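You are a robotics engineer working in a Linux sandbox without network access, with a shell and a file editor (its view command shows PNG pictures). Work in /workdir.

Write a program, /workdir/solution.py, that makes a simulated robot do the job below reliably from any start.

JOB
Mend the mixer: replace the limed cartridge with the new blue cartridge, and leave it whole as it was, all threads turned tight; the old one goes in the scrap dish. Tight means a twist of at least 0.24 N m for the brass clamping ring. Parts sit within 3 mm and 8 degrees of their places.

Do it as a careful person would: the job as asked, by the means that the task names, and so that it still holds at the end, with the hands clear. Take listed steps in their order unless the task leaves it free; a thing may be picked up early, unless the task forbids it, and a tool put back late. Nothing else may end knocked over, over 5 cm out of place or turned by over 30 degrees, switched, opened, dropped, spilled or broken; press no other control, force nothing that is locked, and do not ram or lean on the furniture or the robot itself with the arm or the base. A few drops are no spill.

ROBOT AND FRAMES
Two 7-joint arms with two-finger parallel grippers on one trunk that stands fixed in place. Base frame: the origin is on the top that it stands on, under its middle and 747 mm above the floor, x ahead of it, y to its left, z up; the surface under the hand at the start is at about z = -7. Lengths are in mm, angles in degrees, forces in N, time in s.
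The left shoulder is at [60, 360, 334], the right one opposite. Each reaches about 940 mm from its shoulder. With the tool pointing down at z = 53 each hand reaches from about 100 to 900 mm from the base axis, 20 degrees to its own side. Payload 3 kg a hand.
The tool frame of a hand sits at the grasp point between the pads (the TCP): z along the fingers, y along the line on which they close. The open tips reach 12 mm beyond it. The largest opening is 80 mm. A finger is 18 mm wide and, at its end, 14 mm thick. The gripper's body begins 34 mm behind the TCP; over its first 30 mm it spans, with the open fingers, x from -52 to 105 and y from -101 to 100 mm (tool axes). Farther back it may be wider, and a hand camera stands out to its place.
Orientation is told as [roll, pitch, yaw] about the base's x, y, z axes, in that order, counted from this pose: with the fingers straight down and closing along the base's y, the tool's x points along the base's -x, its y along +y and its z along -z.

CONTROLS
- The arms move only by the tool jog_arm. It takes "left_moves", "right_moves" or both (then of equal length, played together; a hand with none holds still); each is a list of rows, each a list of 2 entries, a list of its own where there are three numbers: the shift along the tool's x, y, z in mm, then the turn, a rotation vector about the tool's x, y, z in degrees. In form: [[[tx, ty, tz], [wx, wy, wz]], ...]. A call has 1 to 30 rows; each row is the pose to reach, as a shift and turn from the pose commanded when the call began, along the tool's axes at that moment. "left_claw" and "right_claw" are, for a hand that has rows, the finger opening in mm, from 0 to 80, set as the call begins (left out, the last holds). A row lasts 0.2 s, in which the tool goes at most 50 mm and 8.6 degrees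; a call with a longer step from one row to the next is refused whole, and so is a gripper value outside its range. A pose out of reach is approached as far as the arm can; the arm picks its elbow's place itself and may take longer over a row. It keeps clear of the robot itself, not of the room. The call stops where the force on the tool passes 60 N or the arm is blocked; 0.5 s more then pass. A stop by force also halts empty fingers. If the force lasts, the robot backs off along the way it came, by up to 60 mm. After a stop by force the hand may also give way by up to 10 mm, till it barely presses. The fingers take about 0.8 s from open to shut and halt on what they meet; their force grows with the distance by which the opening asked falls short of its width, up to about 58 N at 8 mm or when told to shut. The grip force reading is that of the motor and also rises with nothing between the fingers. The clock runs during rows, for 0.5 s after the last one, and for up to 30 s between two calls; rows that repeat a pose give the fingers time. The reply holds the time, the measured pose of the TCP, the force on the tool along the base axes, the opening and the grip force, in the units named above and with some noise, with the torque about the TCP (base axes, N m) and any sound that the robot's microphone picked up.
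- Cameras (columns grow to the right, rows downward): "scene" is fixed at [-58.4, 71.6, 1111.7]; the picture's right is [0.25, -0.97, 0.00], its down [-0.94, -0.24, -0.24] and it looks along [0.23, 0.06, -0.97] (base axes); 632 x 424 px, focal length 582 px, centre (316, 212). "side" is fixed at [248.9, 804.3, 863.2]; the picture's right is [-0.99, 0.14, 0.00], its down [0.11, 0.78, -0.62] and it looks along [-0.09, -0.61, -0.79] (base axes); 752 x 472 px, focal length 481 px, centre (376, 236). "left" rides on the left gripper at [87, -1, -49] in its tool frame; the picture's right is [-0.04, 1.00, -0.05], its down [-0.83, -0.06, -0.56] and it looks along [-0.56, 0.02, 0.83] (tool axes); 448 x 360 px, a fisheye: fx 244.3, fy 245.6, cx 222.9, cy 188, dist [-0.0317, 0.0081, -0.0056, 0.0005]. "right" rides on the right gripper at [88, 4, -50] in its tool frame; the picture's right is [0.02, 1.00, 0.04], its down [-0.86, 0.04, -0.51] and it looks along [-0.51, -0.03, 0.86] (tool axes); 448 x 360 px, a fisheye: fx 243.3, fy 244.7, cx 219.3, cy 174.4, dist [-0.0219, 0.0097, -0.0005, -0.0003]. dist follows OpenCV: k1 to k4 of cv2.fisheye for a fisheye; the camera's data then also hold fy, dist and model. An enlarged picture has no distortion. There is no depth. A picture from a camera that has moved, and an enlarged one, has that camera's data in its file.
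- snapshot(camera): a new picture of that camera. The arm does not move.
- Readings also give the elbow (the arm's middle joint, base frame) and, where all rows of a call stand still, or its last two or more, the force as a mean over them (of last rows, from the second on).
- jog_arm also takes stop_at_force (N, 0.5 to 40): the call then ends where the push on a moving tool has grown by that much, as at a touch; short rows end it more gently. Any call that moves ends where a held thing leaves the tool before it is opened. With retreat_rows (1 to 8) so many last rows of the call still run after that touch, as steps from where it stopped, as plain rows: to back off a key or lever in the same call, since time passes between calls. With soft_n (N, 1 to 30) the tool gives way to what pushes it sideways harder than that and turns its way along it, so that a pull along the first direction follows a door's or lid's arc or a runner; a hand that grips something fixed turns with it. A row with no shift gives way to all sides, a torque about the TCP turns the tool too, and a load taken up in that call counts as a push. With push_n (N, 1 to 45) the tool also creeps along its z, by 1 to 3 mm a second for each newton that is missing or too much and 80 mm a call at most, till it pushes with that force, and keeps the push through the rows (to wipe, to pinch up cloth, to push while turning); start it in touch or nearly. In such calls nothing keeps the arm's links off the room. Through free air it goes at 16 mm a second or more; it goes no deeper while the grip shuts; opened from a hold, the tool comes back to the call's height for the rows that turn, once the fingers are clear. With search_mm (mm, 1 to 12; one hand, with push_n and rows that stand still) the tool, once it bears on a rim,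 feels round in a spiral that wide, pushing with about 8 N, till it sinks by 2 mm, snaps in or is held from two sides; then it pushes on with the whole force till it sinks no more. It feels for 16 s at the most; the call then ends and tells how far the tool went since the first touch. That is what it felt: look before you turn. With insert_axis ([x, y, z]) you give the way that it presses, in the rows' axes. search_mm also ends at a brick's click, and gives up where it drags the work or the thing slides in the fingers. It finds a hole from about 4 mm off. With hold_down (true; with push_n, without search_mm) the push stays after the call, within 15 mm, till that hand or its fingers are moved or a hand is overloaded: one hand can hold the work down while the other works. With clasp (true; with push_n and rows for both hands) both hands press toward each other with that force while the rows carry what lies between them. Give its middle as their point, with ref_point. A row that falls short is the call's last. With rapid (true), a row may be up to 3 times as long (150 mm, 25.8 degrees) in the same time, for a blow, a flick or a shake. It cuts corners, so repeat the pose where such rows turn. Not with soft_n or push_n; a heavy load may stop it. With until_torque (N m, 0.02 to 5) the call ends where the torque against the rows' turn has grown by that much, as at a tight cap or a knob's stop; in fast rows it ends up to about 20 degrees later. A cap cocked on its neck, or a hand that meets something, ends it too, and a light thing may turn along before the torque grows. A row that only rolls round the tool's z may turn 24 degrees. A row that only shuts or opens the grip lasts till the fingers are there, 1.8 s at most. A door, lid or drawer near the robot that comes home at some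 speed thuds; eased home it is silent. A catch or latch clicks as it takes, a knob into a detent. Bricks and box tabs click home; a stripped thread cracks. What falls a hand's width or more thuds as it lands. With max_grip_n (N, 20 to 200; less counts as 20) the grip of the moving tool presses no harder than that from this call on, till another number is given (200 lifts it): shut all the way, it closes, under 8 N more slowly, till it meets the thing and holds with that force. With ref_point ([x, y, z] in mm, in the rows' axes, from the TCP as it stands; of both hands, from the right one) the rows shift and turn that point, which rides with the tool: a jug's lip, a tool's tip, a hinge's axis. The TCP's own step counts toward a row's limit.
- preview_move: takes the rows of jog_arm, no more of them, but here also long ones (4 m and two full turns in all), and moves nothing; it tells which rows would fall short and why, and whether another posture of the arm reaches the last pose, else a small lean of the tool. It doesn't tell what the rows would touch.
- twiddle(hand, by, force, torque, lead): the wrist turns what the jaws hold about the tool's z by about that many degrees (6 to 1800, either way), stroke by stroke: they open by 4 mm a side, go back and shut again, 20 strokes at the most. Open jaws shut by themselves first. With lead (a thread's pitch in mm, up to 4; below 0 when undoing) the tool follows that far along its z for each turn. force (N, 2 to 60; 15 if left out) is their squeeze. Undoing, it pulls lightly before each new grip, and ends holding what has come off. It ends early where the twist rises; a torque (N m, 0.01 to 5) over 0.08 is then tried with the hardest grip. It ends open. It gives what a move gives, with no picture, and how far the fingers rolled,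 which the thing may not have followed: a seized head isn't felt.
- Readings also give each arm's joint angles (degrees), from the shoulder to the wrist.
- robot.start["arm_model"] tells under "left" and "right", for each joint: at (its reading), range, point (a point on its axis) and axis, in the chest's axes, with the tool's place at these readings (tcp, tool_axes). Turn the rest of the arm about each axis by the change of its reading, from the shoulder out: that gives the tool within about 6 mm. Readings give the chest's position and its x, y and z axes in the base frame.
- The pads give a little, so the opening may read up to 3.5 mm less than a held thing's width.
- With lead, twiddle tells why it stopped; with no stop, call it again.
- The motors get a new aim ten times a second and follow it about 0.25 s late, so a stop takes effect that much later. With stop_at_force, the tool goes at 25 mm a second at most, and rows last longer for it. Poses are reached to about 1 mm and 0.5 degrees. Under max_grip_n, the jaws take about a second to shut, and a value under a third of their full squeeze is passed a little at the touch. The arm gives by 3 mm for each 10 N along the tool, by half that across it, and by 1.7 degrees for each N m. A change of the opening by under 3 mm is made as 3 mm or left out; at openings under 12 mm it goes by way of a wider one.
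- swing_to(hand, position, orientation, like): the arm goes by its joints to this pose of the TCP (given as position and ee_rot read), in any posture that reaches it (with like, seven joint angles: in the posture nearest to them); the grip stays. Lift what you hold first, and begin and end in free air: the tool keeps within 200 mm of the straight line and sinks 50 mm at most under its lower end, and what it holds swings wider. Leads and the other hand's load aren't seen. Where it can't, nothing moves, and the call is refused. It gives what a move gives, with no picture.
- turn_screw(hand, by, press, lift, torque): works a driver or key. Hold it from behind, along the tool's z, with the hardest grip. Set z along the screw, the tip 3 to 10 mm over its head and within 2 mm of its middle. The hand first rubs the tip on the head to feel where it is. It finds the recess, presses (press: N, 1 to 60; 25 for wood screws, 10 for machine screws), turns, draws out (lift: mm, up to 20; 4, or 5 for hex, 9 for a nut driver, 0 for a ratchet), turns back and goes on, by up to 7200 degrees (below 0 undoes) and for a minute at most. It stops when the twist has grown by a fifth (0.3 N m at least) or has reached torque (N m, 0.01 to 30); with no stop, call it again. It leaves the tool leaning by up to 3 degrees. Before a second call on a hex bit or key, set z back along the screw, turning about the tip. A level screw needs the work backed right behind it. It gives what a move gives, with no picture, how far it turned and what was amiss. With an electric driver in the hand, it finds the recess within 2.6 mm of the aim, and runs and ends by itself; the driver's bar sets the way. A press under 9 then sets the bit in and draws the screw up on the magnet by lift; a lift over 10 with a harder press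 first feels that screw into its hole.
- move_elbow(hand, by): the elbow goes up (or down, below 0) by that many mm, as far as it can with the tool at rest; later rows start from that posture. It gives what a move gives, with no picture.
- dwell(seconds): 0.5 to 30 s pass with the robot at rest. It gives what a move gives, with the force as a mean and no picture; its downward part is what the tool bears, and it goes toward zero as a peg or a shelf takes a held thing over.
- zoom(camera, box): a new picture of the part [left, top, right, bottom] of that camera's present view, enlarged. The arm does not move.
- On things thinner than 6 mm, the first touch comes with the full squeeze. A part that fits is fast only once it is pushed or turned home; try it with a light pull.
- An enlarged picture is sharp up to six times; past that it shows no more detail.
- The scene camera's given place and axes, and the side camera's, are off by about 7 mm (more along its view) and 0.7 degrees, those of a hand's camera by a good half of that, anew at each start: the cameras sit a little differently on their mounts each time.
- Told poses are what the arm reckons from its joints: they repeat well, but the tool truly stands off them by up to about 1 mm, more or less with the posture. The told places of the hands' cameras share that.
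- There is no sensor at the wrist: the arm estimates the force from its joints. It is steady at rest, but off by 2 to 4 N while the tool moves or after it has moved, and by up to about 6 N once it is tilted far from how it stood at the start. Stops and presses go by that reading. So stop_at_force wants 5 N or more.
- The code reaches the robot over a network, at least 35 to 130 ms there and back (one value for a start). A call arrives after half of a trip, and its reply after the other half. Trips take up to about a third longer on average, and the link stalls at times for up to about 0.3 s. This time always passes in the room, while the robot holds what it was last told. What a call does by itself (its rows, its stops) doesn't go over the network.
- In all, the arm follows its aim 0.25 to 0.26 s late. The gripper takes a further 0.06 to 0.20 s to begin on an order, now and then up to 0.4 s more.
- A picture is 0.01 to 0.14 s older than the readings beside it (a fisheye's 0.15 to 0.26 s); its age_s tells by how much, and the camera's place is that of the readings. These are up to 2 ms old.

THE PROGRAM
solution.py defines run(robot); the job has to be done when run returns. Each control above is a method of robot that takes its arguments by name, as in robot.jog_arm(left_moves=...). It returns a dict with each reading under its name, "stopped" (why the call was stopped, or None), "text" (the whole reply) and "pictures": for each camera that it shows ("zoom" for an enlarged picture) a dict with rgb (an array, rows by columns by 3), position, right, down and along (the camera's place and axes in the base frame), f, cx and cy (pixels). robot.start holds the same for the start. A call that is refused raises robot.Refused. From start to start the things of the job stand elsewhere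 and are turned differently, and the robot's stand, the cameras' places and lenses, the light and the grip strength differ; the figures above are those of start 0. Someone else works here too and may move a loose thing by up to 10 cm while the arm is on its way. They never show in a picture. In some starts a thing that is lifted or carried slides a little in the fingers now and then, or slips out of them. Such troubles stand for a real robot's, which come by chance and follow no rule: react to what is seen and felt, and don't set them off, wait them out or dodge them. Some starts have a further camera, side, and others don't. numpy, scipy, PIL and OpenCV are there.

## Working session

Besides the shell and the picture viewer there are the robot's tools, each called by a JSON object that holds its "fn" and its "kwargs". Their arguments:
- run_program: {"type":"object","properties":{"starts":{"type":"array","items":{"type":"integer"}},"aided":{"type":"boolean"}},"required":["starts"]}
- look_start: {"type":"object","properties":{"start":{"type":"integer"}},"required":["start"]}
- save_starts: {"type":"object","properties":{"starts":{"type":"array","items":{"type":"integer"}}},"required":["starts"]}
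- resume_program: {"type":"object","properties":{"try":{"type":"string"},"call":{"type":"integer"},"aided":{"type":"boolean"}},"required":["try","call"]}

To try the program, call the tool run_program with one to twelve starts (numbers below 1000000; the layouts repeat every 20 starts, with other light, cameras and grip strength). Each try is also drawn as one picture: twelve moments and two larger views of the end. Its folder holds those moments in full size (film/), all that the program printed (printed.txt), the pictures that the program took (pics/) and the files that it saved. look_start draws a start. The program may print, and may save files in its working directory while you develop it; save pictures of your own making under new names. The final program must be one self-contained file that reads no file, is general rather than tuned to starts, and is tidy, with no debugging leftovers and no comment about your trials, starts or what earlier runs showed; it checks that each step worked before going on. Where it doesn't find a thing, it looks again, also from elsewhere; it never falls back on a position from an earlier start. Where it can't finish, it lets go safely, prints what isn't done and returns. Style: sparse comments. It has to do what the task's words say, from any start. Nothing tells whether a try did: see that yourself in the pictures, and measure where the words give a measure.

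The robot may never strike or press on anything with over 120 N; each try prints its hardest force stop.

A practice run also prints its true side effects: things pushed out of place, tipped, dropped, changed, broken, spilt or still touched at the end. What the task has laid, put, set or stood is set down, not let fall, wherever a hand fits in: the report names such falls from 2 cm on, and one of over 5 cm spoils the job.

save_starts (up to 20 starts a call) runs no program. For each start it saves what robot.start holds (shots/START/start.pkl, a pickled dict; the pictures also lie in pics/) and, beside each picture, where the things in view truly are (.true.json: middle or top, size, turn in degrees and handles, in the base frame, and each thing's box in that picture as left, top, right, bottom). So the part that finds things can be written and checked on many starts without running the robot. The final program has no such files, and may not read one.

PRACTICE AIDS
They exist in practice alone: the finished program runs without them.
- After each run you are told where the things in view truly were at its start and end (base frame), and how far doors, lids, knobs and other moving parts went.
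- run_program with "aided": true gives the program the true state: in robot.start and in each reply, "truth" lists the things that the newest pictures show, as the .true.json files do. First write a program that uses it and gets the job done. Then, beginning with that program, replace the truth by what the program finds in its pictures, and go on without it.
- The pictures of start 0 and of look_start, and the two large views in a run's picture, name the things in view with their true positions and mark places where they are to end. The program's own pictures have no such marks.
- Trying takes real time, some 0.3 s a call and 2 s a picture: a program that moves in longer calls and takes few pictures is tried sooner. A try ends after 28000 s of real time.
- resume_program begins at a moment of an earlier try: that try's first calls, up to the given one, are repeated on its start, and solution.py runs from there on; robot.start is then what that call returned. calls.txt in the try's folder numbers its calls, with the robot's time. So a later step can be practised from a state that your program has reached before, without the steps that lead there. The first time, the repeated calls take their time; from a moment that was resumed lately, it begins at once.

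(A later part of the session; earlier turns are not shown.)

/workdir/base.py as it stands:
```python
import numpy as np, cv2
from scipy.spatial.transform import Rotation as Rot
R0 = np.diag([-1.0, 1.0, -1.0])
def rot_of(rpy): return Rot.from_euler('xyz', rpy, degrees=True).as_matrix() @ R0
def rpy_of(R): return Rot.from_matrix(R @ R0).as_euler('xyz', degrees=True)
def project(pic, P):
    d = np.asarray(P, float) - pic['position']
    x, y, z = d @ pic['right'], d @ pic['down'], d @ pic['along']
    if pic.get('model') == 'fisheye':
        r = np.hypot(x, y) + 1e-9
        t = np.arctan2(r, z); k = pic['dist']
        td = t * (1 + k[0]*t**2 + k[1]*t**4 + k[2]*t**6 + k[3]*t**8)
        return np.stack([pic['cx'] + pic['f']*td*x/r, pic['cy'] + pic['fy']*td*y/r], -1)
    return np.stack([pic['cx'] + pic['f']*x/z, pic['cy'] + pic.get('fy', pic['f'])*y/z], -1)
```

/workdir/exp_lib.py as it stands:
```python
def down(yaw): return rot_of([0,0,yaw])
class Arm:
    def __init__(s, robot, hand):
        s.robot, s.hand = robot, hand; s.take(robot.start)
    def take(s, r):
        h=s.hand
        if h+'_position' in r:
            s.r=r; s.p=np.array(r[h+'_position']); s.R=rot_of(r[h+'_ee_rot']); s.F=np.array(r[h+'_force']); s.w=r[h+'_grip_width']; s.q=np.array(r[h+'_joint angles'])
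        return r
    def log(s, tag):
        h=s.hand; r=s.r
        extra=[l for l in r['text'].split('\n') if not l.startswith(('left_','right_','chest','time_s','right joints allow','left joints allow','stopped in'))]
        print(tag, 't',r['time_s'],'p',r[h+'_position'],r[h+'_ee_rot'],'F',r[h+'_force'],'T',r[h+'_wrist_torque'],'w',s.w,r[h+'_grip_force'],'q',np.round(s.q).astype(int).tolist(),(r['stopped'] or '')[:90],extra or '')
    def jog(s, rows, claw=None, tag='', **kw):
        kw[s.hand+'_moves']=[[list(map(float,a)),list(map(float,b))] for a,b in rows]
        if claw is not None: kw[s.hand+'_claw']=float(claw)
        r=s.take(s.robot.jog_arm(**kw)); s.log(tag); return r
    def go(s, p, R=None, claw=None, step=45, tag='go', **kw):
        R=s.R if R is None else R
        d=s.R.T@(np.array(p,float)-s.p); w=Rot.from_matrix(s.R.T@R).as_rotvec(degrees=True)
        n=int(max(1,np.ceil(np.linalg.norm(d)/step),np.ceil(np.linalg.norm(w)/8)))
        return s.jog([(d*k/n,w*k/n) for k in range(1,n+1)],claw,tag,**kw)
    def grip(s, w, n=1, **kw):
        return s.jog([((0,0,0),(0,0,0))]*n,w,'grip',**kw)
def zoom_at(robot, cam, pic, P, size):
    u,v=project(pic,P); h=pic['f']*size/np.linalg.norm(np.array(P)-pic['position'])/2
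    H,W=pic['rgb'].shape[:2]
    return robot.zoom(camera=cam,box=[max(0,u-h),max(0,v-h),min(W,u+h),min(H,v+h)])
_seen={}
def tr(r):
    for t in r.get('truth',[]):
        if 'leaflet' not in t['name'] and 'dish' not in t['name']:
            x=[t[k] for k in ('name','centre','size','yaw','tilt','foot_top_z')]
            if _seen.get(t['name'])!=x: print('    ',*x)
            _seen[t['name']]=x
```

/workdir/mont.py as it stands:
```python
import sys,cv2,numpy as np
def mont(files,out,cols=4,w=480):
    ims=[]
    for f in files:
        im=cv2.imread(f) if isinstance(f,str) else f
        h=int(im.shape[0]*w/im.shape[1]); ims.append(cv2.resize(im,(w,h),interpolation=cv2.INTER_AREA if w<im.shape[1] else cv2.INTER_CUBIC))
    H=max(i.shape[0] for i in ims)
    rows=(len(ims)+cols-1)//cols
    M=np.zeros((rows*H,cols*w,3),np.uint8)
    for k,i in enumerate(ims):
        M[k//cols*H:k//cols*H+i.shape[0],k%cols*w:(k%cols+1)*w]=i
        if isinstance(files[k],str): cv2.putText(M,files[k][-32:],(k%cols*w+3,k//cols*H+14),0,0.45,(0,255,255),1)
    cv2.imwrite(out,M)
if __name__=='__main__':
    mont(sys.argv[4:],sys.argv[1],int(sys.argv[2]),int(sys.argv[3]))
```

{"fn": "resume_program", "kwargs": {"try": "003_start16", "call": 6, "aided": true}}

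```text
start 16: the program ran to its end; ended at 27 s after 7 calls; force stops 0; side effects: mixer lever is still touched; picture: runs/009_start16/film.png
truly, at the start (base frame, mm): blue cartridge middle [216.0, -183.0, 35.0], turned -141.0 degrees; chrome shroud middle [294.0, 3.0, 118.0], turned -83.0 degrees; mixer lever middle [260.0, -1.0, 151.0], turned -83.0 degrees; scrap dish top [114.0, -98.0, 1.0], turned -179.0 degrees; basin mixer leaflet middle [550.0, 327.0, 122.0], turned -62.0 degrees
truly, at the end (base frame, mm): blue cartridge middle [216.0, -183.0, 35.0], turned -141.0 degrees; chrome shroud middle [294.0, 3.0, 118.0], turned -83.0 degrees; mixer lever middle [260.0, -1.0, 152.0], turned -83.0 degrees; scrap dish top [114.0, -98.0, 1.0], turned -179.0 degrees; red scrap dish middle [114.0, -98.0, 7.0], turned -179.0 degrees; basin mixer leaflet middle [550.0, 327.0, 122.0], turned -62.0 degrees
start t 6.4 p [293.7, 2.4, 151.0] [-0.1, -0.1, 7.0] F [0.3, -0.9, -0.4] T [0.12, -0.01, 0.04] w 40.3 45.0 q [22, 0, 36, 150, 0, 30, 50]  ['heard: pop']
grip t 11.9 p [293.9, 2.9, 152.4] [0.0, -0.1, 7.0] F [0.1, 1.9, 1.0] T [0.09, -0.05, 0.07] w 40.3 0.1 q [22, -1, 36, 150, 0, 30, 50]  
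grip t 13.1 p [294.0, 3.0, 152.3] [0.0, -0.2, 7.0] F [-0.2, -0.1, 3.2] T [0.08, -0.04, 0.07] w 40.3 44.9 q [22, -1, 36, 150, 0, 30, 50]  
grip t 18.7 p [294.1, 3.0, 152.3] [0.0, -0.2, 7.0] F [0.0, 0.1, 3.1] T [0.06, -0.04, 0.07] w 40.3 0.1 q [22, 0, 36, 150, 0, 30, 50]  
grip t 19.7 p [294.1, 3.0, 152.3] [0.0, -0.2, 7.0] F [-0.2, 0.0, 3.2] T [0.07, -0.05, 0.07] w 40.3 17.9 q [22, 0, 36, 150, 0, 30, 50]  
grip t 20.9 p [294.2, 3.0, 152.3] [0.0, -0.2, 7.0] F [-0.1, 0.0, 3.2] T [0.08, -0.03, 0.07] w 40.3 0.1 q [22, 0, 36, 150, 0, 30, 50]  
grip t 26.5 p [294.0, 2.9, 152.3] [0.0, -0.2, 7.0] F [0.1, 0.0, 2.1] T [0.14, 0.03, 0.04] w 40.3 0.0 q [22, -1, 36, 150, 0, 30, 50]  
     blue cartridge [216.0, -183.0, 35.0] [26.0, 30.0, 77.0] -141.0 0 [-3.0, 73.0]
     chrome shroud [294.0, 3.0, 118.0] [51.0, 51.0, 24.0] -83.0 0 [106.0, 130.0]
     mixer lever [260.0, -1.0, 152.0] [40.0, 108.0, 27.0] -83.0 0 [139.0, 166.0]
```

```bash
cd /workdir; cat > e.py <<'E'
def run(robot):
    a=Arm(robot,'right'); a.log('start')
    a.grip(36)
    a.jog([((0,0,-6),(0,0,0))],tag='up')
    a.grip(60)
    tr(robot.zoom(camera='right',box=[110,170,340,350]))
E
cat base.py exp_lib.py e.py > solution.py; cat runs/005_start16/calls.txt | tr '\n' ';'
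```

```text
1 1.0 s jog_arm;2 2.1 s jog_arm;3 3.7 s jog_arm;4 4.9 s jog_arm;5 8.1 s jog_arm;6 9.7 s jog_arm;7 9.7 s zoom;8 11.4 s jog_arm;9 11.5 s zoom;10 12.7 s jog_arm;11 14.4 s jog_arm;12 15.4 s jog_arm;13 17.1 s jog_arm;14 17.1 s zoom;15 18.1 s jog_arm;16 18.2 s zoom;17 18.2 s zoom;
```

{"fn": "resume_program", "kwargs": {"try": "005_start16", "call": 6, "aided": true}}

```text
start 16: the program ran to its end; ended at 13 s after 4 calls; force stops 0; side effects: the hand isn't clear of mixer lever; picture: runs/010_start16/film.png
truly, at the start (base frame, mm): blue cartridge middle [216.0, -183.0, 35.0], turned -141.0 degrees; chrome shroud middle [294.0, 3.0, 118.0], turned -83.0 degrees; mixer lever middle [260.0, -1.0, 151.0], turned -83.0 degrees; scrap dish top [114.0, -98.0, 1.0], turned -179.0 degrees; basin mixer leaflet middle [550.0, 327.0, 122.0], turned -62.0 degrees
truly, at the end (base frame, mm): blue cartridge middle [216.0, -183.0, 35.0], turned -141.0 degrees; chrome shroud middle [294.0, 3.0, 118.0], turned -83.0 degrees; mixer lever middle [260.0, -2.0, 152.0], turned -81.0 degrees; scrap dish top [114.0, -98.0, 1.0], turned -179.0 degrees; red scrap dish middle [114.0, -98.0, 7.0], turned -179.0 degrees; basin mixer leaflet middle [550.0, 327.0, 122.0], turned -62.0 degrees
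start t 9.7 p [294.6, 2.2, 152.5] [0.0, 0.0, 7.1] F [1.1, -1.9, 0.3] T [0.25, 0.15, 0.13] w 59.7 0.0 q [22, 0, 35, 150, 0, 30, 50]  
grip t 11.3 p [294.6, 2.3, 152.6] [0.0, -0.1, 7.1] F [0.3, 0.6, 0.3] T [-0.04, 0.01, 0.12] w 40.3 27.1 q [22, -1, 35, 150, 0, 30, 50]  ['heard: pop']
up t 12.1 p [294.1, 2.0, 158.2] [0.0, -0.1, 7.0] F [0.6, 0.0, -2.1] T [0.07, 0.0, -0.1] w 40.3 26.8 q [23, -2, 35, 150, 2, 31, 49]  
grip t 13.1 p [294.2, 2.0, 158.2] [0.0, -0.1, 7.0] F [-0.5, -1.2, -1.4] T [0.05, -0.05, -0.05] w 60.4 0.1 q [23, -2, 35, 150, 2, 31, 49]  
     blue cartridge [216.0, -183.0, 35.0] [26.0, 30.0, 77.0] -141.0 0 [-3.0, 73.0]
     chrome shroud [294.0, 3.0, 118.0] [51.0, 51.0, 24.0] -83.0 0 [106.0, 130.0]
     mixer lever [260.0, -2.0, 152.0] [40.0, 108.0, 27.0] -81.0 0 [139.0, 166.0]
```

```bash
cd /workdir; python3 - <<'E'
s=open('exp_lib.py').read()
s=s.replace("s.log(tag); return r","(s.log(tag) if tag and not s.quiet else 0); return r").replace("class Arm:\n","class Arm:\n    quiet=False\n")
open('exp_lib.py','w').write(s)
E
cat > e.py <<'E'
def run(robot):
    s=robot.start
    T={t['name']:t for t in s['truth']}
    a=Arm(robot,'right'); a.quiet=True
    c=np.array(T['chrome shroud']['centre']); yaw=T['mixer lever']['yaw']+90
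    z0,z1=T['mixer lever']['foot_top_z']; D=T['mixer lever']['size'][0]
    a.go([c[0],c[1],z1+60],down(yaw),60)
    for mode in ('slow','part','full'):
      for dz in (17,15,13,12,11):
        for dx,dy in ((0,0),(-1,1)):
            a.go([c[0]+dx,c[1]+dy,z0+dz],down(yaw),step=15)
            r=a.grip(0,max_grip_n=45) if mode=='slow' else a.grip(D-5 if mode=='part' else 0,max_grip_n=200)
            w=a.w; f=r['right_grip_force']; p=a.p
            r2=a.grip(60)
            print(mode,np.round(p-[c[0],c[1],z0],1),w,f,r.get('heard',''),a.w,r2.get('heard',''))
            if a.w<55:
                print('JAM'); return
E
cat base.py exp_lib.py e.py > solution.py
```

```text
(no output)
```

{"fn": "run_program", "kwargs": {"starts": [16,3], "aided": true}}

```text
start 16: the program ran to its end; ended at 110 s after 91 calls; force stops 0; side effects: the hand isn't clear of mixer shroud; picture: runs/011_start16/film.png
truly, at the start (base frame, mm): blue cartridge middle [216.0, -183.0, 35.0], turned -141.0 degrees; chrome shroud middle [294.0, 3.0, 118.0], turned -83.0 degrees; mixer lever middle [260.0, -1.0, 151.0], turned -83.0 degrees; scrap dish top [114.0, -98.0, 1.0], turned -179.0 degrees; basin mixer leaflet middle [550.0, 327.0, 122.0], turned -62.0 degrees
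truly, at the end (base frame, mm): blue cartridge middle [216.0, -183.0, 35.0], turned -141.0 degrees; chrome shroud middle [294.0, 3.0, 118.0], turned -83.0 degrees; mixer lever middle [260.0, 2.0, 152.0], turned -88.0 degrees; scrap dish top [114.0, -98.0, 1.0], turned -179.0 degrees; red scrap dish middle [114.0, -98.0, 7.0], turned -179.0 degrees; basin mixer leaflet middle [550.0, 327.0, 122.0], turned -62.0 degrees
slow [-0.2  0.4 16.8] 40.3 45.3  60.4 
slow [-0.9  0.1 16.7] 40.3 44.9  60.4 pop
slow [-0.6  0.5 15.3] 40.3 45.0  60.4 
slow [-0.6  0.5 15.3] 40.3 45.5  60.4 
slow [-0.4  0.5 12.9] 40.3 44.9  60.4 
slow [-1.1  0.4 13.1] 40.3 45.0  60.4 
slow [ 0.5  0.1 11.8] 40.3 45.0  60.4 
slow [-1.   0.5 12.4] 40.3 45.1  60.4 
slow [ 0.   0.8 10.7] 40.3 45.3  60.4 
slow [-1.1  0.6 10.7] 40.3 45.2  60.4 
part [-0.5  0.2 17.4] 40.3 44.9  60.4 
part [-0.8  0.5 17.4] 40.3 46.0  60.4 
part [ 0.   0.5 15. ] 40.3 44.8  60.4 
part [-0.7  0.7 14.3] 40.3 45.3  60.4 
part [-0.4  0.5 13.1] 40.3 44.5  60.4 
part [-0.9  0.7 13.1] 40.3 45.0  60.4 
part [ 0.8  0.6 12.1] 40.3 45.2  60.4 
part [-1.1  0.5 11.8] 40.3 45.5  60.4 
part [ 0.1  0.4 11.7] 40.3 45.1  60.4 
part [-1.   0.8 11. ] 40.3 45.1  60.4 
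full [-1.3 -0.1 16.8] 40.3 45.0  60.0 
full [-0.3  0.8 17.5] 40.3 43.9  60.0 
full [-0.1  0.7 14.9] 40.3 44.9  60.4 
full [-1.3  0.2 15. ] 40.3 44.9  60.4 
full [-0.2  0.7 12.7] 40.3 44.7  60.4 
full [ 0.   0.8 13.6] 40.3 44.7  60.4 
full [-0.5 -0.1 11.6] 40.3 45.3  60.4 
full [-0.9  0.5 12.3] 40.3 45.2  60.4 
full [ 0.3  0.5 10.8] 40.3 44.8  60.0 
full [-1.4  0.7 10.7] 40.3 44.8  60.4

start 3: the program ran to its end; ended at 106 s after 91 calls; force stops 0; side effects: the hand isn't clear of mixer lever; picture: runs/011_start3/film.png
truly, at the start (base frame, mm): blue cartridge middle [342.0, 18.0, 32.0], turned -160.0 degrees; chrome shroud middle [302.0, 124.0, 106.0], turned -93.0 degrees; mixer lever middle [272.0, 126.0, 136.0], turned -93.0 degrees; scrap dish top [208.0, -175.0, 2.0], turned -99.0 degrees; basin mixer leaflet middle [605.0, 281.0, 127.0], turned -113.0 degrees
truly, at the end (base frame, mm): blue cartridge middle [342.0, 18.0, 32.0], turned -160.0 degrees; chrome shroud middle [302.0, 124.0, 106.0], turned -93.0 degrees; mixer lever middle [272.0, 129.0, 137.0], turned -98.0 degrees; scrap dish top [208.0, -175.0, 2.0], turned -99.0 degrees; red scrap dish middle [208.0, -175.0, 8.0], turned -99.0 degrees; basin mixer leaflet middle [605.0, 281.0, 127.0], turned -113.0 degrees
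slow [-0.3  0.1 17.2] 35.6 38.2  59.7 
slow [-1.4  0.3 16.8] 35.6 38.2  59.7 
slow [ 0.2  0.1 14.9] 36.0 38.5  60.1 
slow [-0.4  0.3 15.8] 36.0 38.3 pop 60.1 
slow [-0.6  0.4 12.8] 36.0 37.5  60.1 
slow [-0.3  0.6 12.7] 36.0 38.5  60.1 
slow [-0.2  0.5 12.6] 36.0 38.0  60.1 
slow [-1.6  0.7 12. ] 36.0 37.8  60.1 
slow [ 0.8  0.3 11. ] 36.0 38.1  60.1 
slow [-1.   0.5 10.6] 36.0 38.3  60.1 
part [-0.2  0.6 17.4] 35.6 37.1  59.7 
part [-0.9  0.6 17.5] 35.6 37.7  59.7 
part [-0.4  0.6 14.6] 36.0 38.2  60.1 
part [-0.5  0.4 14.6] 36.0 37.9  60.1 
part [-0.4  0.1 13.4] 36.0 38.0  60.1 
part [-0.3  0.8 13.4] 36.0 37.9  60.1 
part [-0.2  0.  12. ] 36.0 38.3  60.1 
part [-1.2  0.5 11.7] 36.0 38.5  60.1 
part [ 0.1  0.3 11.8] 36.0 38.3  60.1 
part [-0.8  0.6 10.4] 36.0 38.2  60.1 
full [ 0.1  0.5 17.2] 35.6 38.0  59.7 
full [-0.7  0.5 17.4] 35.6 37.6  59.7 
full [-0.8  0.7 14.7] 36.0 38.1  60.1 
full [-0.9  0.7 14.6] 36.0 37.5  60.1 
full [ 0.2  0.3 13.6] 36.0 38.0  60.1 
full [-1.2  0.5 12.9] 36.0 38.2  60.1 
full [ 0.1  0.5 12.3] 36.0 37.7  60.1 
full [-0.7  0.4 11.9] 36.0 38.3  60.1 
full [-0.2  0.3 10.8] 36.0 38.1  60.1 
full [-1.2  0.3 11.4] 36.0 37.4  60.1
```

```bash
cd /workdir; cat > e.py <<'E'
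def run(robot):
    s=robot.start
    T={t['name']:t for t in s['truth']}
    a=Arm(robot,'right')
    c=np.array(T['chrome shroud']['centre']); yaw=T['mixer lever']['yaw']+90
    z0,z1=T['mixer lever']['foot_top_z']; tz=T['blue cartridge']['foot_top_z'][0]
    side=s['pictures']['side']
    a.go([c[0],c[1],z1+60],down(yaw),60,tag='')
    a.go([c[0],c[1],z0+16],down(yaw),step=15,tag='')
    a.grip(0,max_grip_n=40)
    a.go([c[0],c[1],z0+70],down(yaw),step=8)
    P=np.array([450,-180,tz+16])
    a.go([P[0],P[1],a.p[2]],down(yaw),tag='')
    a.go(P+[0,0,10],down(yaw),tag='')
    a.go(P+[0,0,-5],down(yaw),step=2,stop_at_force=5)
    a.grip(60)
    a.go(P+[0,0,80],down(yaw),tag='')
    tr(robot.snapshot(camera='right'))
    a.go([P[0],P[1],z1+60],down(yaw),tag='')
    a.go([c[0],c[1],z1+30],down(yaw),70,tag='')
    r=robot.snapshot(camera='right');tr(r)
    zoom_at(robot,'right',r['pictures']['right'],c+[0,0,10],90)
    s0,s1=T['chrome shroud']['foot_top_z']
    a.go([c[0],c[1],s0+10],down(yaw),step=15,stop_at_force=6)
    a.jog([((0,0,-1),(0,0,0))],tag='up')
    a.grip(0)
    tr(zoom_at(robot,'side',side,c,200))
    robot.zoom(camera='right',box=[110,150,340,330])
    for k in range(4):
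        a.jog([((0,0,-2),(0,0,0))],tag='pull')
    tr(zoom_at(robot,'side',side,c,200))
E
cat base.py exp_lib.py e.py > solution.py
```

```text
(no output)
```

{"fn": "run_program", "kwargs": {"starts": [16], "aided": true}}

```text
start 16: the program ran to its end; ended at 28 s after 24 calls; force stops 0; side effects: mixer shroud is still touched; picture: runs/012_start16/film.png
truly, at the start (base frame, mm): blue cartridge middle [216.0, -183.0, 35.0], turned -141.0 degrees; chrome shroud middle [294.0, 3.0, 118.0], turned -83.0 degrees; mixer lever middle [260.0, -1.0, 151.0], turned -83.0 degrees; scrap dish top [114.0, -98.0, 1.0], turned -179.0 degrees; basin mixer leaflet middle [550.0, 327.0, 122.0], turned -62.0 degrees
truly, at the end (base frame, mm): blue cartridge middle [216.0, -183.0, 35.0], turned -141.0 degrees; brass clamping ring middle [294.0, 3.0, 115.0], turned -83.0 degrees; chrome shroud middle [294.0, 3.0, 118.0], turned -83.0 degrees; mixer lever middle [415.0, -185.0, 10.0], turned -83.0 degrees; limed cartridge middle [292.0, 3.0, 118.0], turned -83.0 degrees; scrap dish top [114.0, -98.0, 1.0], turned -179.0 degrees; red scrap dish middle [114.0, -98.0, 7.0], turned -179.0 degrees; basin mixer leaflet middle [550.0, 327.0, 122.0], turned -62.0 degrees
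grip t 5.9 p [294.9, 3.6, 154.3] [0.1, 0.1, 7.2] F [0.6, -0.4, 1.8] T [0.12, 0.16, 0.02] w 40.3 40.4 q [23, -1, 35, 150, 1, 30, 49]  
go t 7.9 p [293.5, 2.4, 207.7] [0.1, 0.1, 7.2] F [1.1, -0.1, -2.5] T [-0.08, 0.02, -0.2] w 40.3 40.2 q [24, -10, 34, 149, 9, 40, 44]  ['heard: pop']
go t 13.5 p [450.8, -179.8, 13.0] [0.0, 0.2, 7.3] F [0.4, -1.6, -1.0] T [0.23, 0.01, 0.1] w 40.3 40.6 q [15, 25, 6, 147, -17, 9, 30] stopped in row 8 (right hand): the force on the tool changed by as much as was asked; the  
grip t 14.6 p [450.4, -180.7, 12.9] [0.0, 0.2, 7.3] F [1.2, -1.3, -0.7] T [0.16, 0.09, 0.03] w 60.4 0.1 q [15, 25, 6, 147, -17, 9, 30]  
     blue cartridge [216.0, -183.0, 35.0] [26.0, 30.0, 77.0] -141.0 0 [-3.0, 73.0]
     chrome shroud [294.0, 3.0, 118.0] [51.0, 51.0, 24.0] -83.0 0 [106.0, 130.0]
     mixer lever [415.0, -185.0, 10.0] [40.0, 108.0, 27.0] -83.0 0 [-3.0, 24.0]
     brass clamping ring [294.0, 3.0, 115.0] [44.0, 44.0, 13.0] -83.0 0 [108.0, 121.0]
     limed cartridge [292.0, 3.0, 118.0] [26.0, 30.0, 77.0] -83.0 0 [80.0, 157.0]
go t 22.7 p [294.9, 3.9, 122.2] [0.1, 0.2, 7.0] F [-0.9, -0.1, 1.2] T [0.08, -0.02, 0.18] w 70.3 0.1 q [20, 6, 36, 150, -8, 25, 55] stopped in row 6 (right hand): the force on the tool changed by as much as was asked; the  
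up t 23.5 p [294.5, 3.1, 123.0] [0.1, 0.3, 7.0] F [0.0, 0.4, 0.2] T [0.01, 0.04, 0.02] w 70.3 0.1 q [20, 6, 36, 150, -7, 26, 55]  
grip t 25.0 p [294.5, 3.3, 123.0] [0.0, 0.3, 7.0] F [0.2, 0.4, 0.3] T [-0.01, -0.02, 0.04] w 50.2 39.8 q [20, 6, 36, 150, -7, 26, 55]  
     limed cartridge [292.0, 3.0, 118.0] [26.0, 30.0, 77.0] -83.0 0 [80.0, 156.0]
pull t 26.0 p [294.5, 3.3, 123.1] [0.0, 0.3, 7.0] F [1.7, 2.3, -6.4] T [0.01, -0.06, 0.04] w 50.2 39.7 q [20, 6, 36, 150, -7, 26, 55]  
pull t 26.7 p [294.5, 3.3, 123.1] [0.0, 0.3, 7.0] F [3.1, 4.1, -12.6] T [0.04, -0.08, 0.04] w 50.2 39.4 q [20, 6, 36, 150, -7, 26, 55]  
pull t 27.5 p [294.5, 3.3, 123.1] [0.1, 0.3, 7.0] F [4.7, 6.4, -18.5] T [0.04, -0.11, 0.03] w 50.2 40.1 q [20, 6, 36, 150, -7, 26, 55]  
pull t 28.3 p [294.5, 3.3, 123.1] [0.1, 0.3, 7.0] F [6.5, 8.4, -24.9] T [0.07, -0.14, 0.05] w 50.2 39.7 q [20, 6, 36, 150, -7, 26, 55]
```

```bash
cd /workdir; cat > last.sh <<'E'
d=$(ls -d runs/* | tail -1); python3 mont.py /tmp/m.png ${1:-3} ${2:-448} $(ls $d/pics/*${3}*.png | grep -v /000_)
E
sh last.sh
```

```text
(no output)
```

View /tmp/m.png

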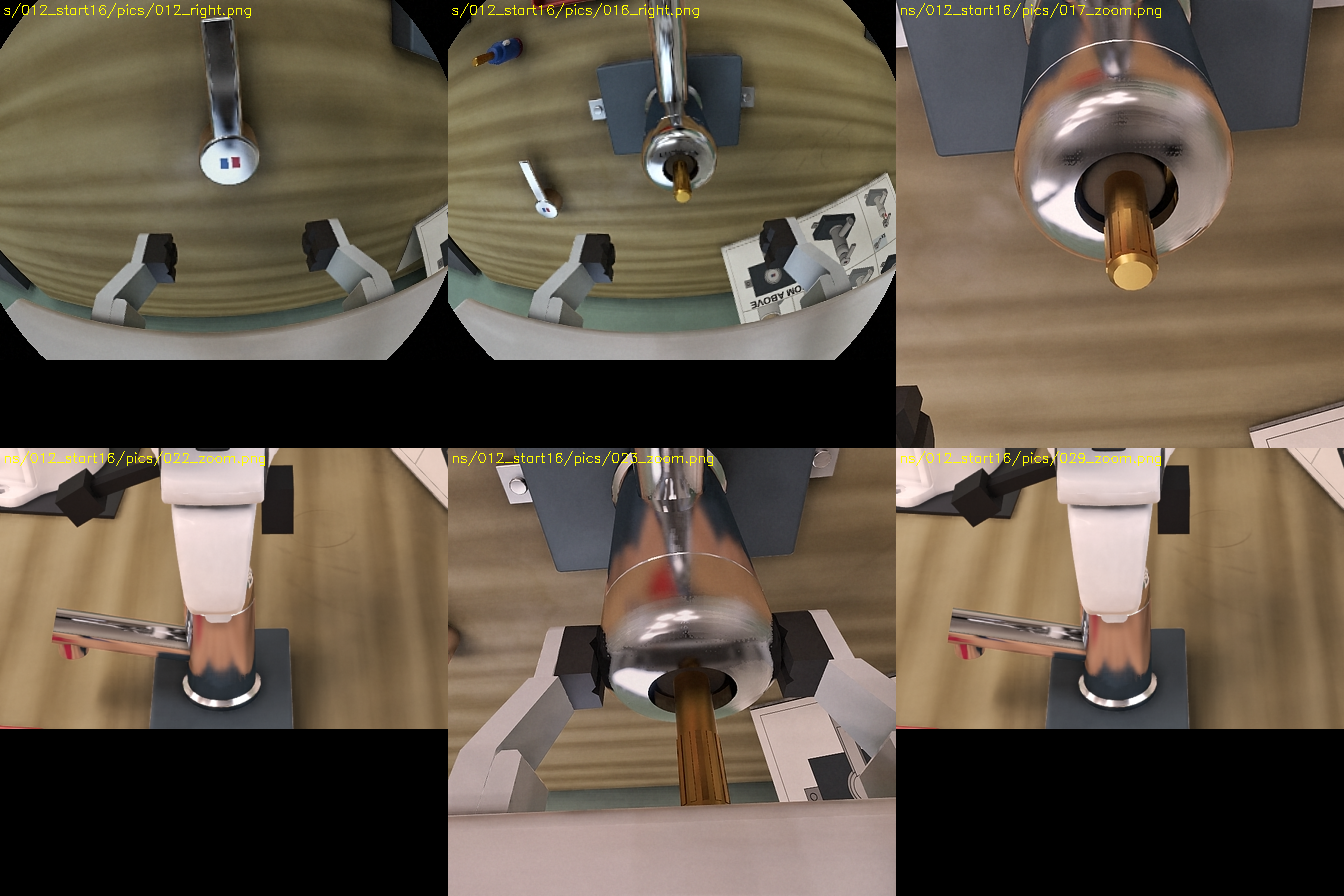

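```bash
cd /workdir; cat runs/012_start16/calls.txt | tr '\n' ';'; cat > e.py <<'E'
def run(robot):
    a=Arm(robot,'right'); a.log('start')
    for k in range(3):
        a.jog([((0,0,0),(0,0,-2))],tag='turn')
    tr(robot.zoom(camera='right',box=[110,150,340,330]))
    for k in range(4):
        a.jog([((0,0,0),(0,0,-10*j)) for j in range(1,6)],tag='turn')
        tr(robot.zoom(camera='right',box=[110,150,340,330]))
    for k in range(3):
        a.jog([((0,0,-2),(0,0,0))],tag='pull')
    tr(robot.zoom(camera='right',box=[110,150,340,330]))
E
cat base.py exp_lib.py e.py > solution.py
```

```text
1 3.0 s jog_arm;2 4.5 s jog_arm;3 5.9 s jog_arm;4 7.9 s jog_arm;5 9.8 s jog_arm;6 11.4 s jog_arm;7 13.5 s jog_arm;8 14.6 s jog_arm;9 15.6 s jog_arm;10 15.7 s snapshot;11 16.9 s jog_arm;12 18.6 s jog_arm;13 18.7 s snapshot;14 18.8 s zoom;15 22.7 s jog_arm;16 23.5 s jog_arm;17 25.0 s jog_arm;18 25.1 s zoom;19 25.2 s zoom;20 26.0 s jog_arm;21 26.7 s jog_arm;22 27.5 s jog_arm;23 28.3 s jog_arm;24 28.4 s zoom;
```

{"fn": "resume_program", "kwargs": {"try": "012_start16", "call": 17, "aided": true}}

```text
start 16: the program ran to its end; ended at 37 s after 16 calls; force stops 0; side effects: mixer shroud is still touched; picture: runs/013_start16/film.png
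truly, at the start (base frame, mm): blue cartridge middle [216.0, -183.0, 35.0], turned -141.0 degrees; chrome shroud middle [294.0, 3.0, 118.0], turned -83.0 degrees; mixer lever middle [260.0, -1.0, 151.0], turned -83.0 degrees; scrap dish top [114.0, -98.0, 1.0], turned -179.0 degrees; basin mixer leaflet middle [550.0, 327.0, 122.0], turned -62.0 degrees
truly, at the end (base frame, mm): blue cartridge middle [216.0, -183.0, 35.0], turned -141.0 degrees; brass clamping ring middle [294.0, 3.0, 115.0], turned -83.0 degrees; chrome shroud middle [294.0, 3.0, 118.0], turned -18.0 degrees; mixer lever middle [415.0, -185.0, 10.0], turned -83.0 degrees; limed cartridge middle [292.0, 3.0, 118.0], turned -83.0 degrees; scrap dish top [114.0, -98.0, 1.0], turned -179.0 degrees; red scrap dish middle [114.0, -98.0, 7.0], turned -179.0 degrees; basin mixer leaflet middle [550.0, 327.0, 122.0], turned -62.0 degrees
start t 25.0 p [294.5, 3.3, 122.9] [0.0, 0.3, 7.0] F [0.2, 0.4, 0.3] T [-0.01, -0.02, 0.04] w 50.2 39.8 q [20, 6, 36, 150, -7, 26, 55]  
turn t 25.9 p [294.5, 3.3, 122.9] [0.0, 0.3, 8.9] F [0.3, -1.1, -0.5] T [0.12, -0.01, -0.11] w 50.2 39.7 q [20, 6, 36, 150, -7, 26, 53]  
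turn t 26.7 p [294.5, 3.4, 122.9] [0.0, 0.3, 11.1] F [1.1, -0.8, -1.2] T [0.07, 0.09, -0.02] w 50.2 39.3 q [19, 6, 36, 150, -7, 26, 51]  
turn t 27.5 p [294.5, 3.4, 122.9] [0.0, 0.3, 12.8] F [0.2, -0.4, -0.3] T [0.01, 0.01, -0.04] w 50.2 39.5 q [19, 6, 36, 150, -7, 26, 50]  
     blue cartridge [216.0, -183.0, 35.0] [26.0, 30.0, 77.0] -141.0 0 [-3.0, 73.0]
     brass clamping ring [294.0, 3.0, 115.0] [44.0, 44.0, 13.0] -83.0 0 [108.0, 121.0]
     chrome shroud [294.0, 3.0, 118.0] [51.0, 51.0, 24.0] -77.0 0 [106.0, 130.0]
     mixer lever [415.0, -185.0, 10.0] [40.0, 108.0, 27.0] -83.0 0 [-3.0, 24.0]
     limed cartridge [292.0, 3.0, 118.0] [26.0, 30.0, 77.0] -83.0 0 [80.0, 156.0]
turn t 29.1 p [294.0, 3.7, 123.3] [0.0, -0.2, 63.2] F [-3.3, 2.8, -1.1] T [-0.03, -0.24, -0.02] w 49.8 39.1 q [15, 6, 41, 150, -9, 25, 0]  
     chrome shroud [294.0, 3.0, 118.0] [51.0, 51.0, 24.0] -63.0 0 [106.0, 130.0]
turn t 30.8 p [294.0, 2.8, 123.2] [0.0, 0.1, 112.9] F [0.2, 0.1, -0.3] T [0.05, 0.05, -0.03] w 49.0 34.4 q [10, 6, 46, 150, -11, 26, -48]  
     chrome shroud [294.0, 3.0, 118.0] [51.0, 51.0, 24.0] -50.0 0 [106.0, 130.0]
turn t 32.4 p [295.2, 2.8, 123.5] [0.0, 0.2, 162.3] F [1.2, -0.1, 1.2] T [-0.03, 0.07, -0.24] w 49.0 34.9 q [3, 7, 51, 150, -14, 26, -95]  
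     chrome shroud [294.0, 3.0, 118.0] [51.0, 51.0, 24.0] -35.0 0 [106.0, 130.0]
turn t 34.1 p [294.2, 3.6, 123.6] [0.0, 0.3, -147.5] F [-0.1, 2.5, -0.9] T [-0.07, 0.04, -0.14] w 49.8 38.2 q [-7, 10, 61, 150, -20, 26, -141]  
     chrome shroud [294.0, 3.0, 118.0] [51.0, 51.0, 24.0] -19.0 0 [106.0, 130.0]
pull t 34.9 p [294.2, 3.6, 123.6] [-0.1, 0.3, -146.9] F [3.0, 7.1, -8.2] T [0.11, 0.01, 0.06] w 49.4 37.7 q [-7, 10, 61, 150, -20, 26, -142]  
pull t 35.7 p [294.2, 3.5, 123.6] [-0.1, 0.3, -146.9] F [5.3, 10.5, -15.9] T [0.16, 0.04, 0.04] w 49.4 37.5 q [-8, 10, 61, 150, -20, 26, -142]  
pull t 36.5 p [294.0, 3.4, 123.9] [0.1, 0.1, -146.7] F [6.0, 14.0, -24.0] T [0.09, -0.14, -0.05] w 49.4 37.4 q [-8, 10, 62, 150, -20, 27, -142]  
     chrome shroud [294.0, 3.0, 118.0] [51.0, 51.0, 24.0] -18.0 0 [106.0, 130.0]
```

```bash
cd /workdir; cat > e.py <<'E'
def run(robot):
    a=Arm(robot,'right'); a.log('start')
    def t(): tr(robot.zoom(camera='right',box=[110,150,340,330]))
    t()
    a.jog([((0,0,0),(0,0,-2*j)) for j in range(1,16)],tag='turn slow'); t()
    a.jog([((0,0,0),(0,0,-5*j)) for j in range(1,7)],tag='turn mid'); t()
    a.jog([((0,0,0),(0,0,-15*j)) for j in range(1,3)],tag='turn fast'); t()
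    for k in range(3):
        r=a.take(robot.twiddle(hand='right',by=-180,force=20,lead=-1.5)); a.log('tw'); t()
E
cat base.py exp_lib.py e.py > solution.py
```

```text
(no output)
```

{"fn": "resume_program", "kwargs": {"try": "012_start16", "call": 17, "aided": true}}

```text
start 16: the program ran to its end; ended at 83 s after 13 calls; force stops 0; side effects: mixer shroud is still touched; picture: runs/014_start16/film.png
truly, at the start (base frame, mm): blue cartridge middle [216.0, -183.0, 35.0], turned -141.0 degrees; chrome shroud middle [294.0, 3.0, 118.0], turned -83.0 degrees; mixer lever middle [260.0, -1.0, 151.0], turned -83.0 degrees; scrap dish top [114.0, -98.0, 1.0], turned -179.0 degrees; basin mixer leaflet middle [550.0, 327.0, 122.0], turned -62.0 degrees
truly, at the end (base frame, mm): blue cartridge middle [216.0, -183.0, 35.0], turned -141.0 degrees; brass clamping ring middle [294.0, 3.0, 115.0], turned -83.0 degrees; chrome shroud middle [294.0, 3.0, 124.0], turned 44.0 degrees; mixer lever middle [415.0, -185.0, 10.0], turned -83.0 degrees; limed cartridge middle [292.0, 3.0, 118.0], turned -83.0 degrees; scrap dish top [114.0, -98.0, 1.0], turned -179.0 degrees; red scrap dish middle [114.0, -98.0, 7.0], turned -179.0 degrees; basin mixer leaflet middle [550.0, 327.0, 122.0], turned -62.0 degrees
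start t 25.0 p [294.5, 3.3, 122.9] [0.0, 0.3, 7.0] F [0.2, 0.4, 0.3] T [-0.01, -0.02, 0.04] w 50.2 39.8 q [20, 6, 36, 150, -7, 26, 55]  
     blue cartridge [216.0, -183.0, 35.0] [26.0, 30.0, 77.0] -141.0 0 [-3.0, 73.0]
     brass clamping ring [294.0, 3.0, 115.0] [44.0, 44.0, 13.0] -83.0 0 [108.0, 121.0]
     chrome shroud [294.0, 3.0, 118.0] [51.0, 51.0, 24.0] -83.0 0 [106.0, 130.0]
     mixer lever [415.0, -185.0, 10.0] [40.0, 108.0, 27.0] -83.0 0 [-3.0, 24.0]
     limed cartridge [292.0, 3.0, 118.0] [26.0, 30.0, 77.0] -83.0 0 [80.0, 156.0]
turn slow t 28.7 p [294.4, 3.6, 123.0] [0.0, -0.3, 36.8] F [-0.7, 4.6, -1.3] T [0.09, 0.03, -0.13] w 49.8 39.6 q [17, 6, 38, 150, -8, 25, 26]  
     chrome shroud [294.0, 3.0, 118.0] [51.0, 51.0, 24.0] -55.0 0 [106.0, 130.0]
turn mid t 30.5 p [294.0, 3.8, 123.1] [0.0, -0.3, 66.6] F [-0.3, 4.9, -1.2] T [0.08, 0.1, -0.22] w 48.6 34.8 q [14, 6, 41, 150, -9, 25, -3]  
     chrome shroud [294.0, 3.0, 118.0] [51.0, 51.0, 24.0] -40.0 0 [106.0, 130.0]
turn fast t 31.6 p [294.0, 2.5, 123.2] [0.1, 0.2, 96.7] F [-6.4, 0.1, 1.5] T [0.01, -0.22, -0.17] w 49.4 37.4 q [11, 6, 44, 150, -10, 26, -32]  
     chrome shroud [294.0, 3.0, 118.0] [51.0, 51.0, 24.0] -32.0 0 [106.0, 130.0]
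tw t 47.2 p [296.7, 6.0, 124.3] [0.1, 0.4, -127.1] F [-0.2, -0.9, 0.5] T [0.08, 0.03, 0.08] w 49.0 38.6 q [-8, 10, 62, 149, -21, 27, -161] it has come off its thread and is still held ['heard: pop', 'fingers rolled: -137.0', 'strokes: 3', 'stopped: it has come off its thread and is still held']
     chrome shroud [295.0, 3.0, 118.0] [51.0, 51.0, 24.0] 43.0 0 [106.0, 130.0]
tw t 65.3 p [294.8, 3.7, 133.0] [-0.2, 1.0, -126.6] F [1.9, 1.0, -1.5] T [0.01, 0.11, -0.07] w 49.4 17.2 q [-12, 7, 67, 151, -15, 26, -166] it has come off its thread and is still held ['fingers rolled: -180.0', 'strokes: 2', 'stopped: it has come off its thread and is still held']
     chrome shroud [294.0, 2.0, 125.0] [51.0, 51.0, 24.0] -137.0 1 [112.0, 137.0]
tw t 82.7 p [294.2, 3.2, 138.5] [0.1, 0.9, -126.8] F [-0.8, 0.0, 0.6] T [0.02, -0.09, -0.16] w 49.0 16.9 q [-10, 4, 65, 151, -9, 27, -170] it has come off its thread and is still held ['fingers rolled: -180.0', 'strokes: 2', 'stopped: it has come off its thread and is still held']
     chrome shroud [294.0, 3.0, 124.0] [51.0, 51.0, 24.0] 44.0 1 [111.0, 137.0]
```

```bash
cd /workdir; python3 - <<'E'
s=open('exp_lib.py').read()
s=s.replace("def tr(r):","def tr(r,only=''):").replace("if 'leaflet' not in","if only in t['name'] and 'leaflet' not in")
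open('exp_lib.py','w').write(s)
E
cat > e.py <<'E'
def run(robot):
    a=Arm(robot,'right'); a.log('start')
    def t(): tr(robot.zoom(camera='right',box=[110,150,340,330]),'shroud')
    for k in range(5):
        r=a.take(robot.twiddle(hand='right',by=-45,force=20,lead=-1.5)); a.log('tw'); t()
        if r['stopped']: break
    a.grip(0)
    a.jog([((0,0,-2*j),(0,0,0)) for j in range(1,8)],tag='pull',stop_at_force=10); t()
E
cat base.py exp_lib.py e.py > solution.py
```

```text
(no output)
```

{"fn": "resume_program", "kwargs": {"try": "012_start16", "call": 17, "aided": true}}

```text
start 16: the program ran to its end; ended at 97 s after 13 calls; force stops 0; side effects: mixer shroud is still touched; picture: runs/015_start16/film.png
truly, at the start (base frame, mm): blue cartridge middle [216.0, -183.0, 35.0], turned -141.0 degrees; chrome shroud middle [294.0, 3.0, 118.0], turned -83.0 degrees; mixer lever middle [260.0, -1.0, 151.0], turned -83.0 degrees; scrap dish top [114.0, -98.0, 1.0], turned -179.0 degrees; basin mixer leaflet middle [550.0, 327.0, 122.0], turned -62.0 degrees
truly, at the end (base frame, mm): blue cartridge middle [216.0, -183.0, 35.0], turned -141.0 degrees; brass clamping ring middle [294.0, 3.0, 115.0], turned -83.0 degrees; chrome shroud middle [294.0, 3.0, 118.0], turned 56.0 degrees; mixer lever middle [415.0, -185.0, 10.0], turned -83.0 degrees; limed cartridge middle [292.0, 3.0, 118.0], turned -83.0 degrees; scrap dish top [114.0, -98.0, 1.0], turned -179.0 degrees; red scrap dish middle [114.0, -98.0, 7.0], turned -179.0 degrees; basin mixer leaflet middle [550.0, 327.0, 122.0], turned -62.0 degrees
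start t 25.0 p [294.5, 3.3, 122.9] [0.0, 0.3, 7.0] F [0.2, 0.4, 0.3] T [-0.01, -0.02, 0.04] w 50.2 39.8 q [20, 6, 36, 150, -7, 26, 55]  
tw t 31.4 p [294.9, 4.4, 123.3] [0.0, 0.0, 52.1] F [-0.1, 0.1, -0.9] T [0.03, -0.03, -0.02] w 63.8 0.0 q [16, 6, 40, 150, -9, 26, 12]  ['fingers rolled: -45.0', 'strokes: 1']
     chrome shroud [294.0, 3.0, 118.0] [51.0, 51.0, 24.0] -62.0 0 [106.0, 130.0]
tw t 45.9 p [293.8, 4.4, 124.2] [0.0, 0.3, 96.0] F [1.9, -1.9, -0.9] T [0.29, 0.11, 0.05] w 63.8 0.1 q [12, 6, 44, 150, -10, 26, -31]  ['fingers rolled: -45.0', 'strokes: 2']
     chrome shroud [294.0, 3.0, 118.0] [51.0, 51.0, 24.0] -37.0 0 [106.0, 130.0]
tw t 61.8 p [294.1, 4.3, 124.1] [0.1, 0.5, 140.0] F [-0.5, -0.4, 0.2] T [0.08, -0.16, 0.03] w 74.5 0.0 q [13, 6, 43, 150, -11, 26, -75]  ['fingers rolled: -45.0', 'strokes: 2']
     chrome shroud [294.0, 3.0, 118.0] [51.0, 51.0, 24.0] -2.0 0 [106.0, 130.0]
tw t 77.2 p [294.0, 3.1, 123.9] [0.0, 0.3, -176.2] F [1.0, 0.2, -1.6] T [0.0, 0.07, -0.06] w 75.2 0.0 q [8, 6, 48, 150, -12, 26, -118]  ['fingers rolled: -45.0', 'strokes: 2']
     chrome shroud [294.0, 3.0, 118.0] [51.0, 51.0, 24.0] 25.0 0 [106.0, 130.0]
tw t 94.0 p [294.0, 3.1, 123.9] [0.2, 0.5, -132.4] F [-0.8, 0.2, -0.6] T [0.02, -0.1, -0.02] w 75.2 0.0 q [1, 7, 54, 150, -14, 25, -160]  ['fingers rolled: -45.0', 'strokes: 2']
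     chrome shroud [294.0, 3.0, 118.0] [51.0, 51.0, 24.0] 56.0 0 [106.0, 130.0]
grip t 95.7 p [294.0, 3.1, 123.9] [0.2, 0.5, -132.4] F [-0.7, 0.0, -0.5] T [0.02, -0.09, -0.03] w 49.4 37.1 q [1, 7, 54, 150, -14, 25, -160]  
pull t 96.8 p [294.0, 3.1, 123.9] [0.2, 0.5, -132.4] F [-1.4, 0.3, 0.5] T [-0.03, -0.11, -0.01] w 49.4 36.9 q [1, 7, 54, 150, -14, 25, -160] stopped in row 3 (right hand): the force on the tool changed by as much as was asked; the
```

```bash
cd /workdir; cat > e.py <<'E'
def run(robot):
    a=Arm(robot,'right'); a.log('start')
    def t(): tr(robot.zoom(camera='right',box=[110,150,340,330]),'shroud')
    a.grip(0,max_grip_n=20)
    for k in range(2):
        a.jog([((0,0,-0.03*j),(0,0,-8*j)) for j in range(1,5)],tag='turn 20N'); t()
    a.grip(0,max_grip_n=200)
    for tq in (0.2,0.4,0.8,1.5):
        a.jog([((0,0,-0.03*j),(0,0,-5*j)) for j in range(1,9)],tag='turn %s'%tq,until_torque=tq); t()
E
cat base.py exp_lib.py e.py > solution.py
```

```text
(no output)
```

{"fn": "resume_program", "kwargs": {"try": "012_start16", "call": 17, "aided": true}}

```text
start 16: the program ran to its end; ended at 36 s after 14 calls; force stops 0; side effects: mixer shroud is still touched; picture: runs/016_start16/film.png
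truly, at the start (base frame, mm): blue cartridge middle [216.0, -183.0, 35.0], turned -141.0 degrees; chrome shroud middle [294.0, 3.0, 118.0], turned -83.0 degrees; mixer lever middle [260.0, -1.0, 151.0], turned -83.0 degrees; scrap dish top [114.0, -98.0, 1.0], turned -179.0 degrees; basin mixer leaflet middle [550.0, 327.0, 122.0], turned -62.0 degrees
truly, at the end (base frame, mm): blue cartridge middle [216.0, -183.0, 35.0], turned -141.0 degrees; brass clamping ring middle [294.0, 3.0, 115.0], turned -83.0 degrees; chrome shroud middle [294.0, 3.0, 118.0], turned -57.0 degrees; mixer lever middle [415.0, -185.0, 10.0], turned -83.0 degrees; limed cartridge middle [292.0, 3.0, 118.0], turned -83.0 degrees; scrap dish top [114.0, -98.0, 1.0], turned -179.0 degrees; red scrap dish middle [114.0, -98.0, 7.0], turned -179.0 degrees; basin mixer leaflet middle [550.0, 327.0, 122.0], turned -62.0 degrees
start t 25.0 p [294.5, 3.3, 122.9] [0.0, 0.3, 7.0] F [0.2, 0.4, 0.3] T [-0.01, -0.02, 0.04] w 50.2 39.8 q [20, 6, 36, 150, -7, 26, 55]  
grip t 26.3 p [294.5, 3.3, 122.9] [0.0, 0.3, 7.0] F [0.3, 0.1, 0.2] T [0.0, -0.02, 0.04] w 50.2 19.2 q [20, 6, 36, 150, -7, 26, 55]  
turn 20N t 28.2 p [294.4, 3.7, 123.3] [0.2, -0.2, 39.1] F [0.0, 4.6, -1.0] T [0.06, -0.01, -0.01] w 49.8 20.0 q [17, 6, 39, 150, -8, 25, 24]  
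     chrome shroud [294.0, 3.0, 118.0] [51.0, 51.0, 24.0] -73.0 0 [106.0, 130.0]
turn 20N t 30.1 p [293.9, 3.4, 123.6] [0.0, -0.2, 71.3] F [-1.8, 4.4, 0.4] T [-0.07, 0.22, -0.08] w 49.0 16.9 q [14, 6, 42, 150, -9, 25, -8]  
     chrome shroud [294.0, 3.0, 118.0] [51.0, 51.0, 24.0] -65.0 0 [106.0, 130.0]
grip t 31.5 p [293.9, 3.4, 123.6] [0.0, -0.2, 71.4] F [-1.8, 4.3, 0.5] T [-0.07, 0.22, 0.01] w 48.6 43.6 q [14, 6, 42, 150, -9, 25, -8]  
turn 0.2 t 32.4 p [293.9, 3.4, 123.6] [0.0, -0.2, 72.2] F [-0.8, -0.2, -1.1] T [0.19, -0.01, 0.04] w 48.6 43.7 q [14, 6, 42, 150, -9, 25, -8] stopped in row 2 (right hand): the torque grew by the amount asked; the commanded pose is  
     chrome shroud [294.0, 3.0, 118.0] [51.0, 51.0, 24.0] -64.0 0 [106.0, 130.0]
turn 0.4 t 33.4 p [293.9, 3.4, 123.6] [0.0, -0.2, 73.3] F [0.5, 1.4, 0.8] T [-0.15, 0.13, 0.01] w 48.6 43.2 q [14, 6, 42, 150, -9, 25, -10] stopped in row 2 (right hand): the torque grew by the amount asked; the commanded pose is  
     chrome shroud [294.0, 3.0, 118.0] [51.0, 51.0, 24.0] -63.0 0 [106.0, 130.0]
turn 0.8 t 34.4 p [293.9, 3.7, 123.6] [0.0, -0.2, 75.2] F [0.9, 0.3, -0.5] T [0.16, 0.06, 0.17] w 48.6 43.8 q [14, 6, 42, 150, -9, 25, -11] stopped in row 2 (right hand): the torque grew by the amount asked; the commanded pose is  
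     chrome shroud [294.0, 3.0, 118.0] [51.0, 51.0, 24.0] -60.0 0 [106.0, 130.0]
turn 1.5 t 35.6 p [293.9, 3.5, 123.6] [0.0, -0.1, 79.0] F [1.3, -2.2, 0.6] T [0.18, 0.08, 0.14] w 48.6 43.9 q [14, 6, 42, 150, -9, 25, -15] stopped in row 3 (right hand): the torque grew by the amount asked; the commanded pose is  
     chrome shroud [294.0, 3.0, 118.0] [51.0, 51.0, 24.0] -57.0 0 [106.0, 130.0]
```

```bash
cd /workdir; cat > e.py <<'E'
def run(robot):
    a=Arm(robot,'right'); a.log('start')
    def t(): tr(robot.zoom(camera='right',box=[110,150,340,330]),'shroud')
    a.grip(0,max_grip_n=200)
    a.jog([((0,0,-6),(0,0,0))],tag='pull')
    for k in range(8):
        r=a.jog([((0,0,-1.2),(0,0,0))],tag='pull')
        if r.get('heard'): break
    t()
E
cat base.py exp_lib.py e.py > solution.py
```

```text
(no output)
```

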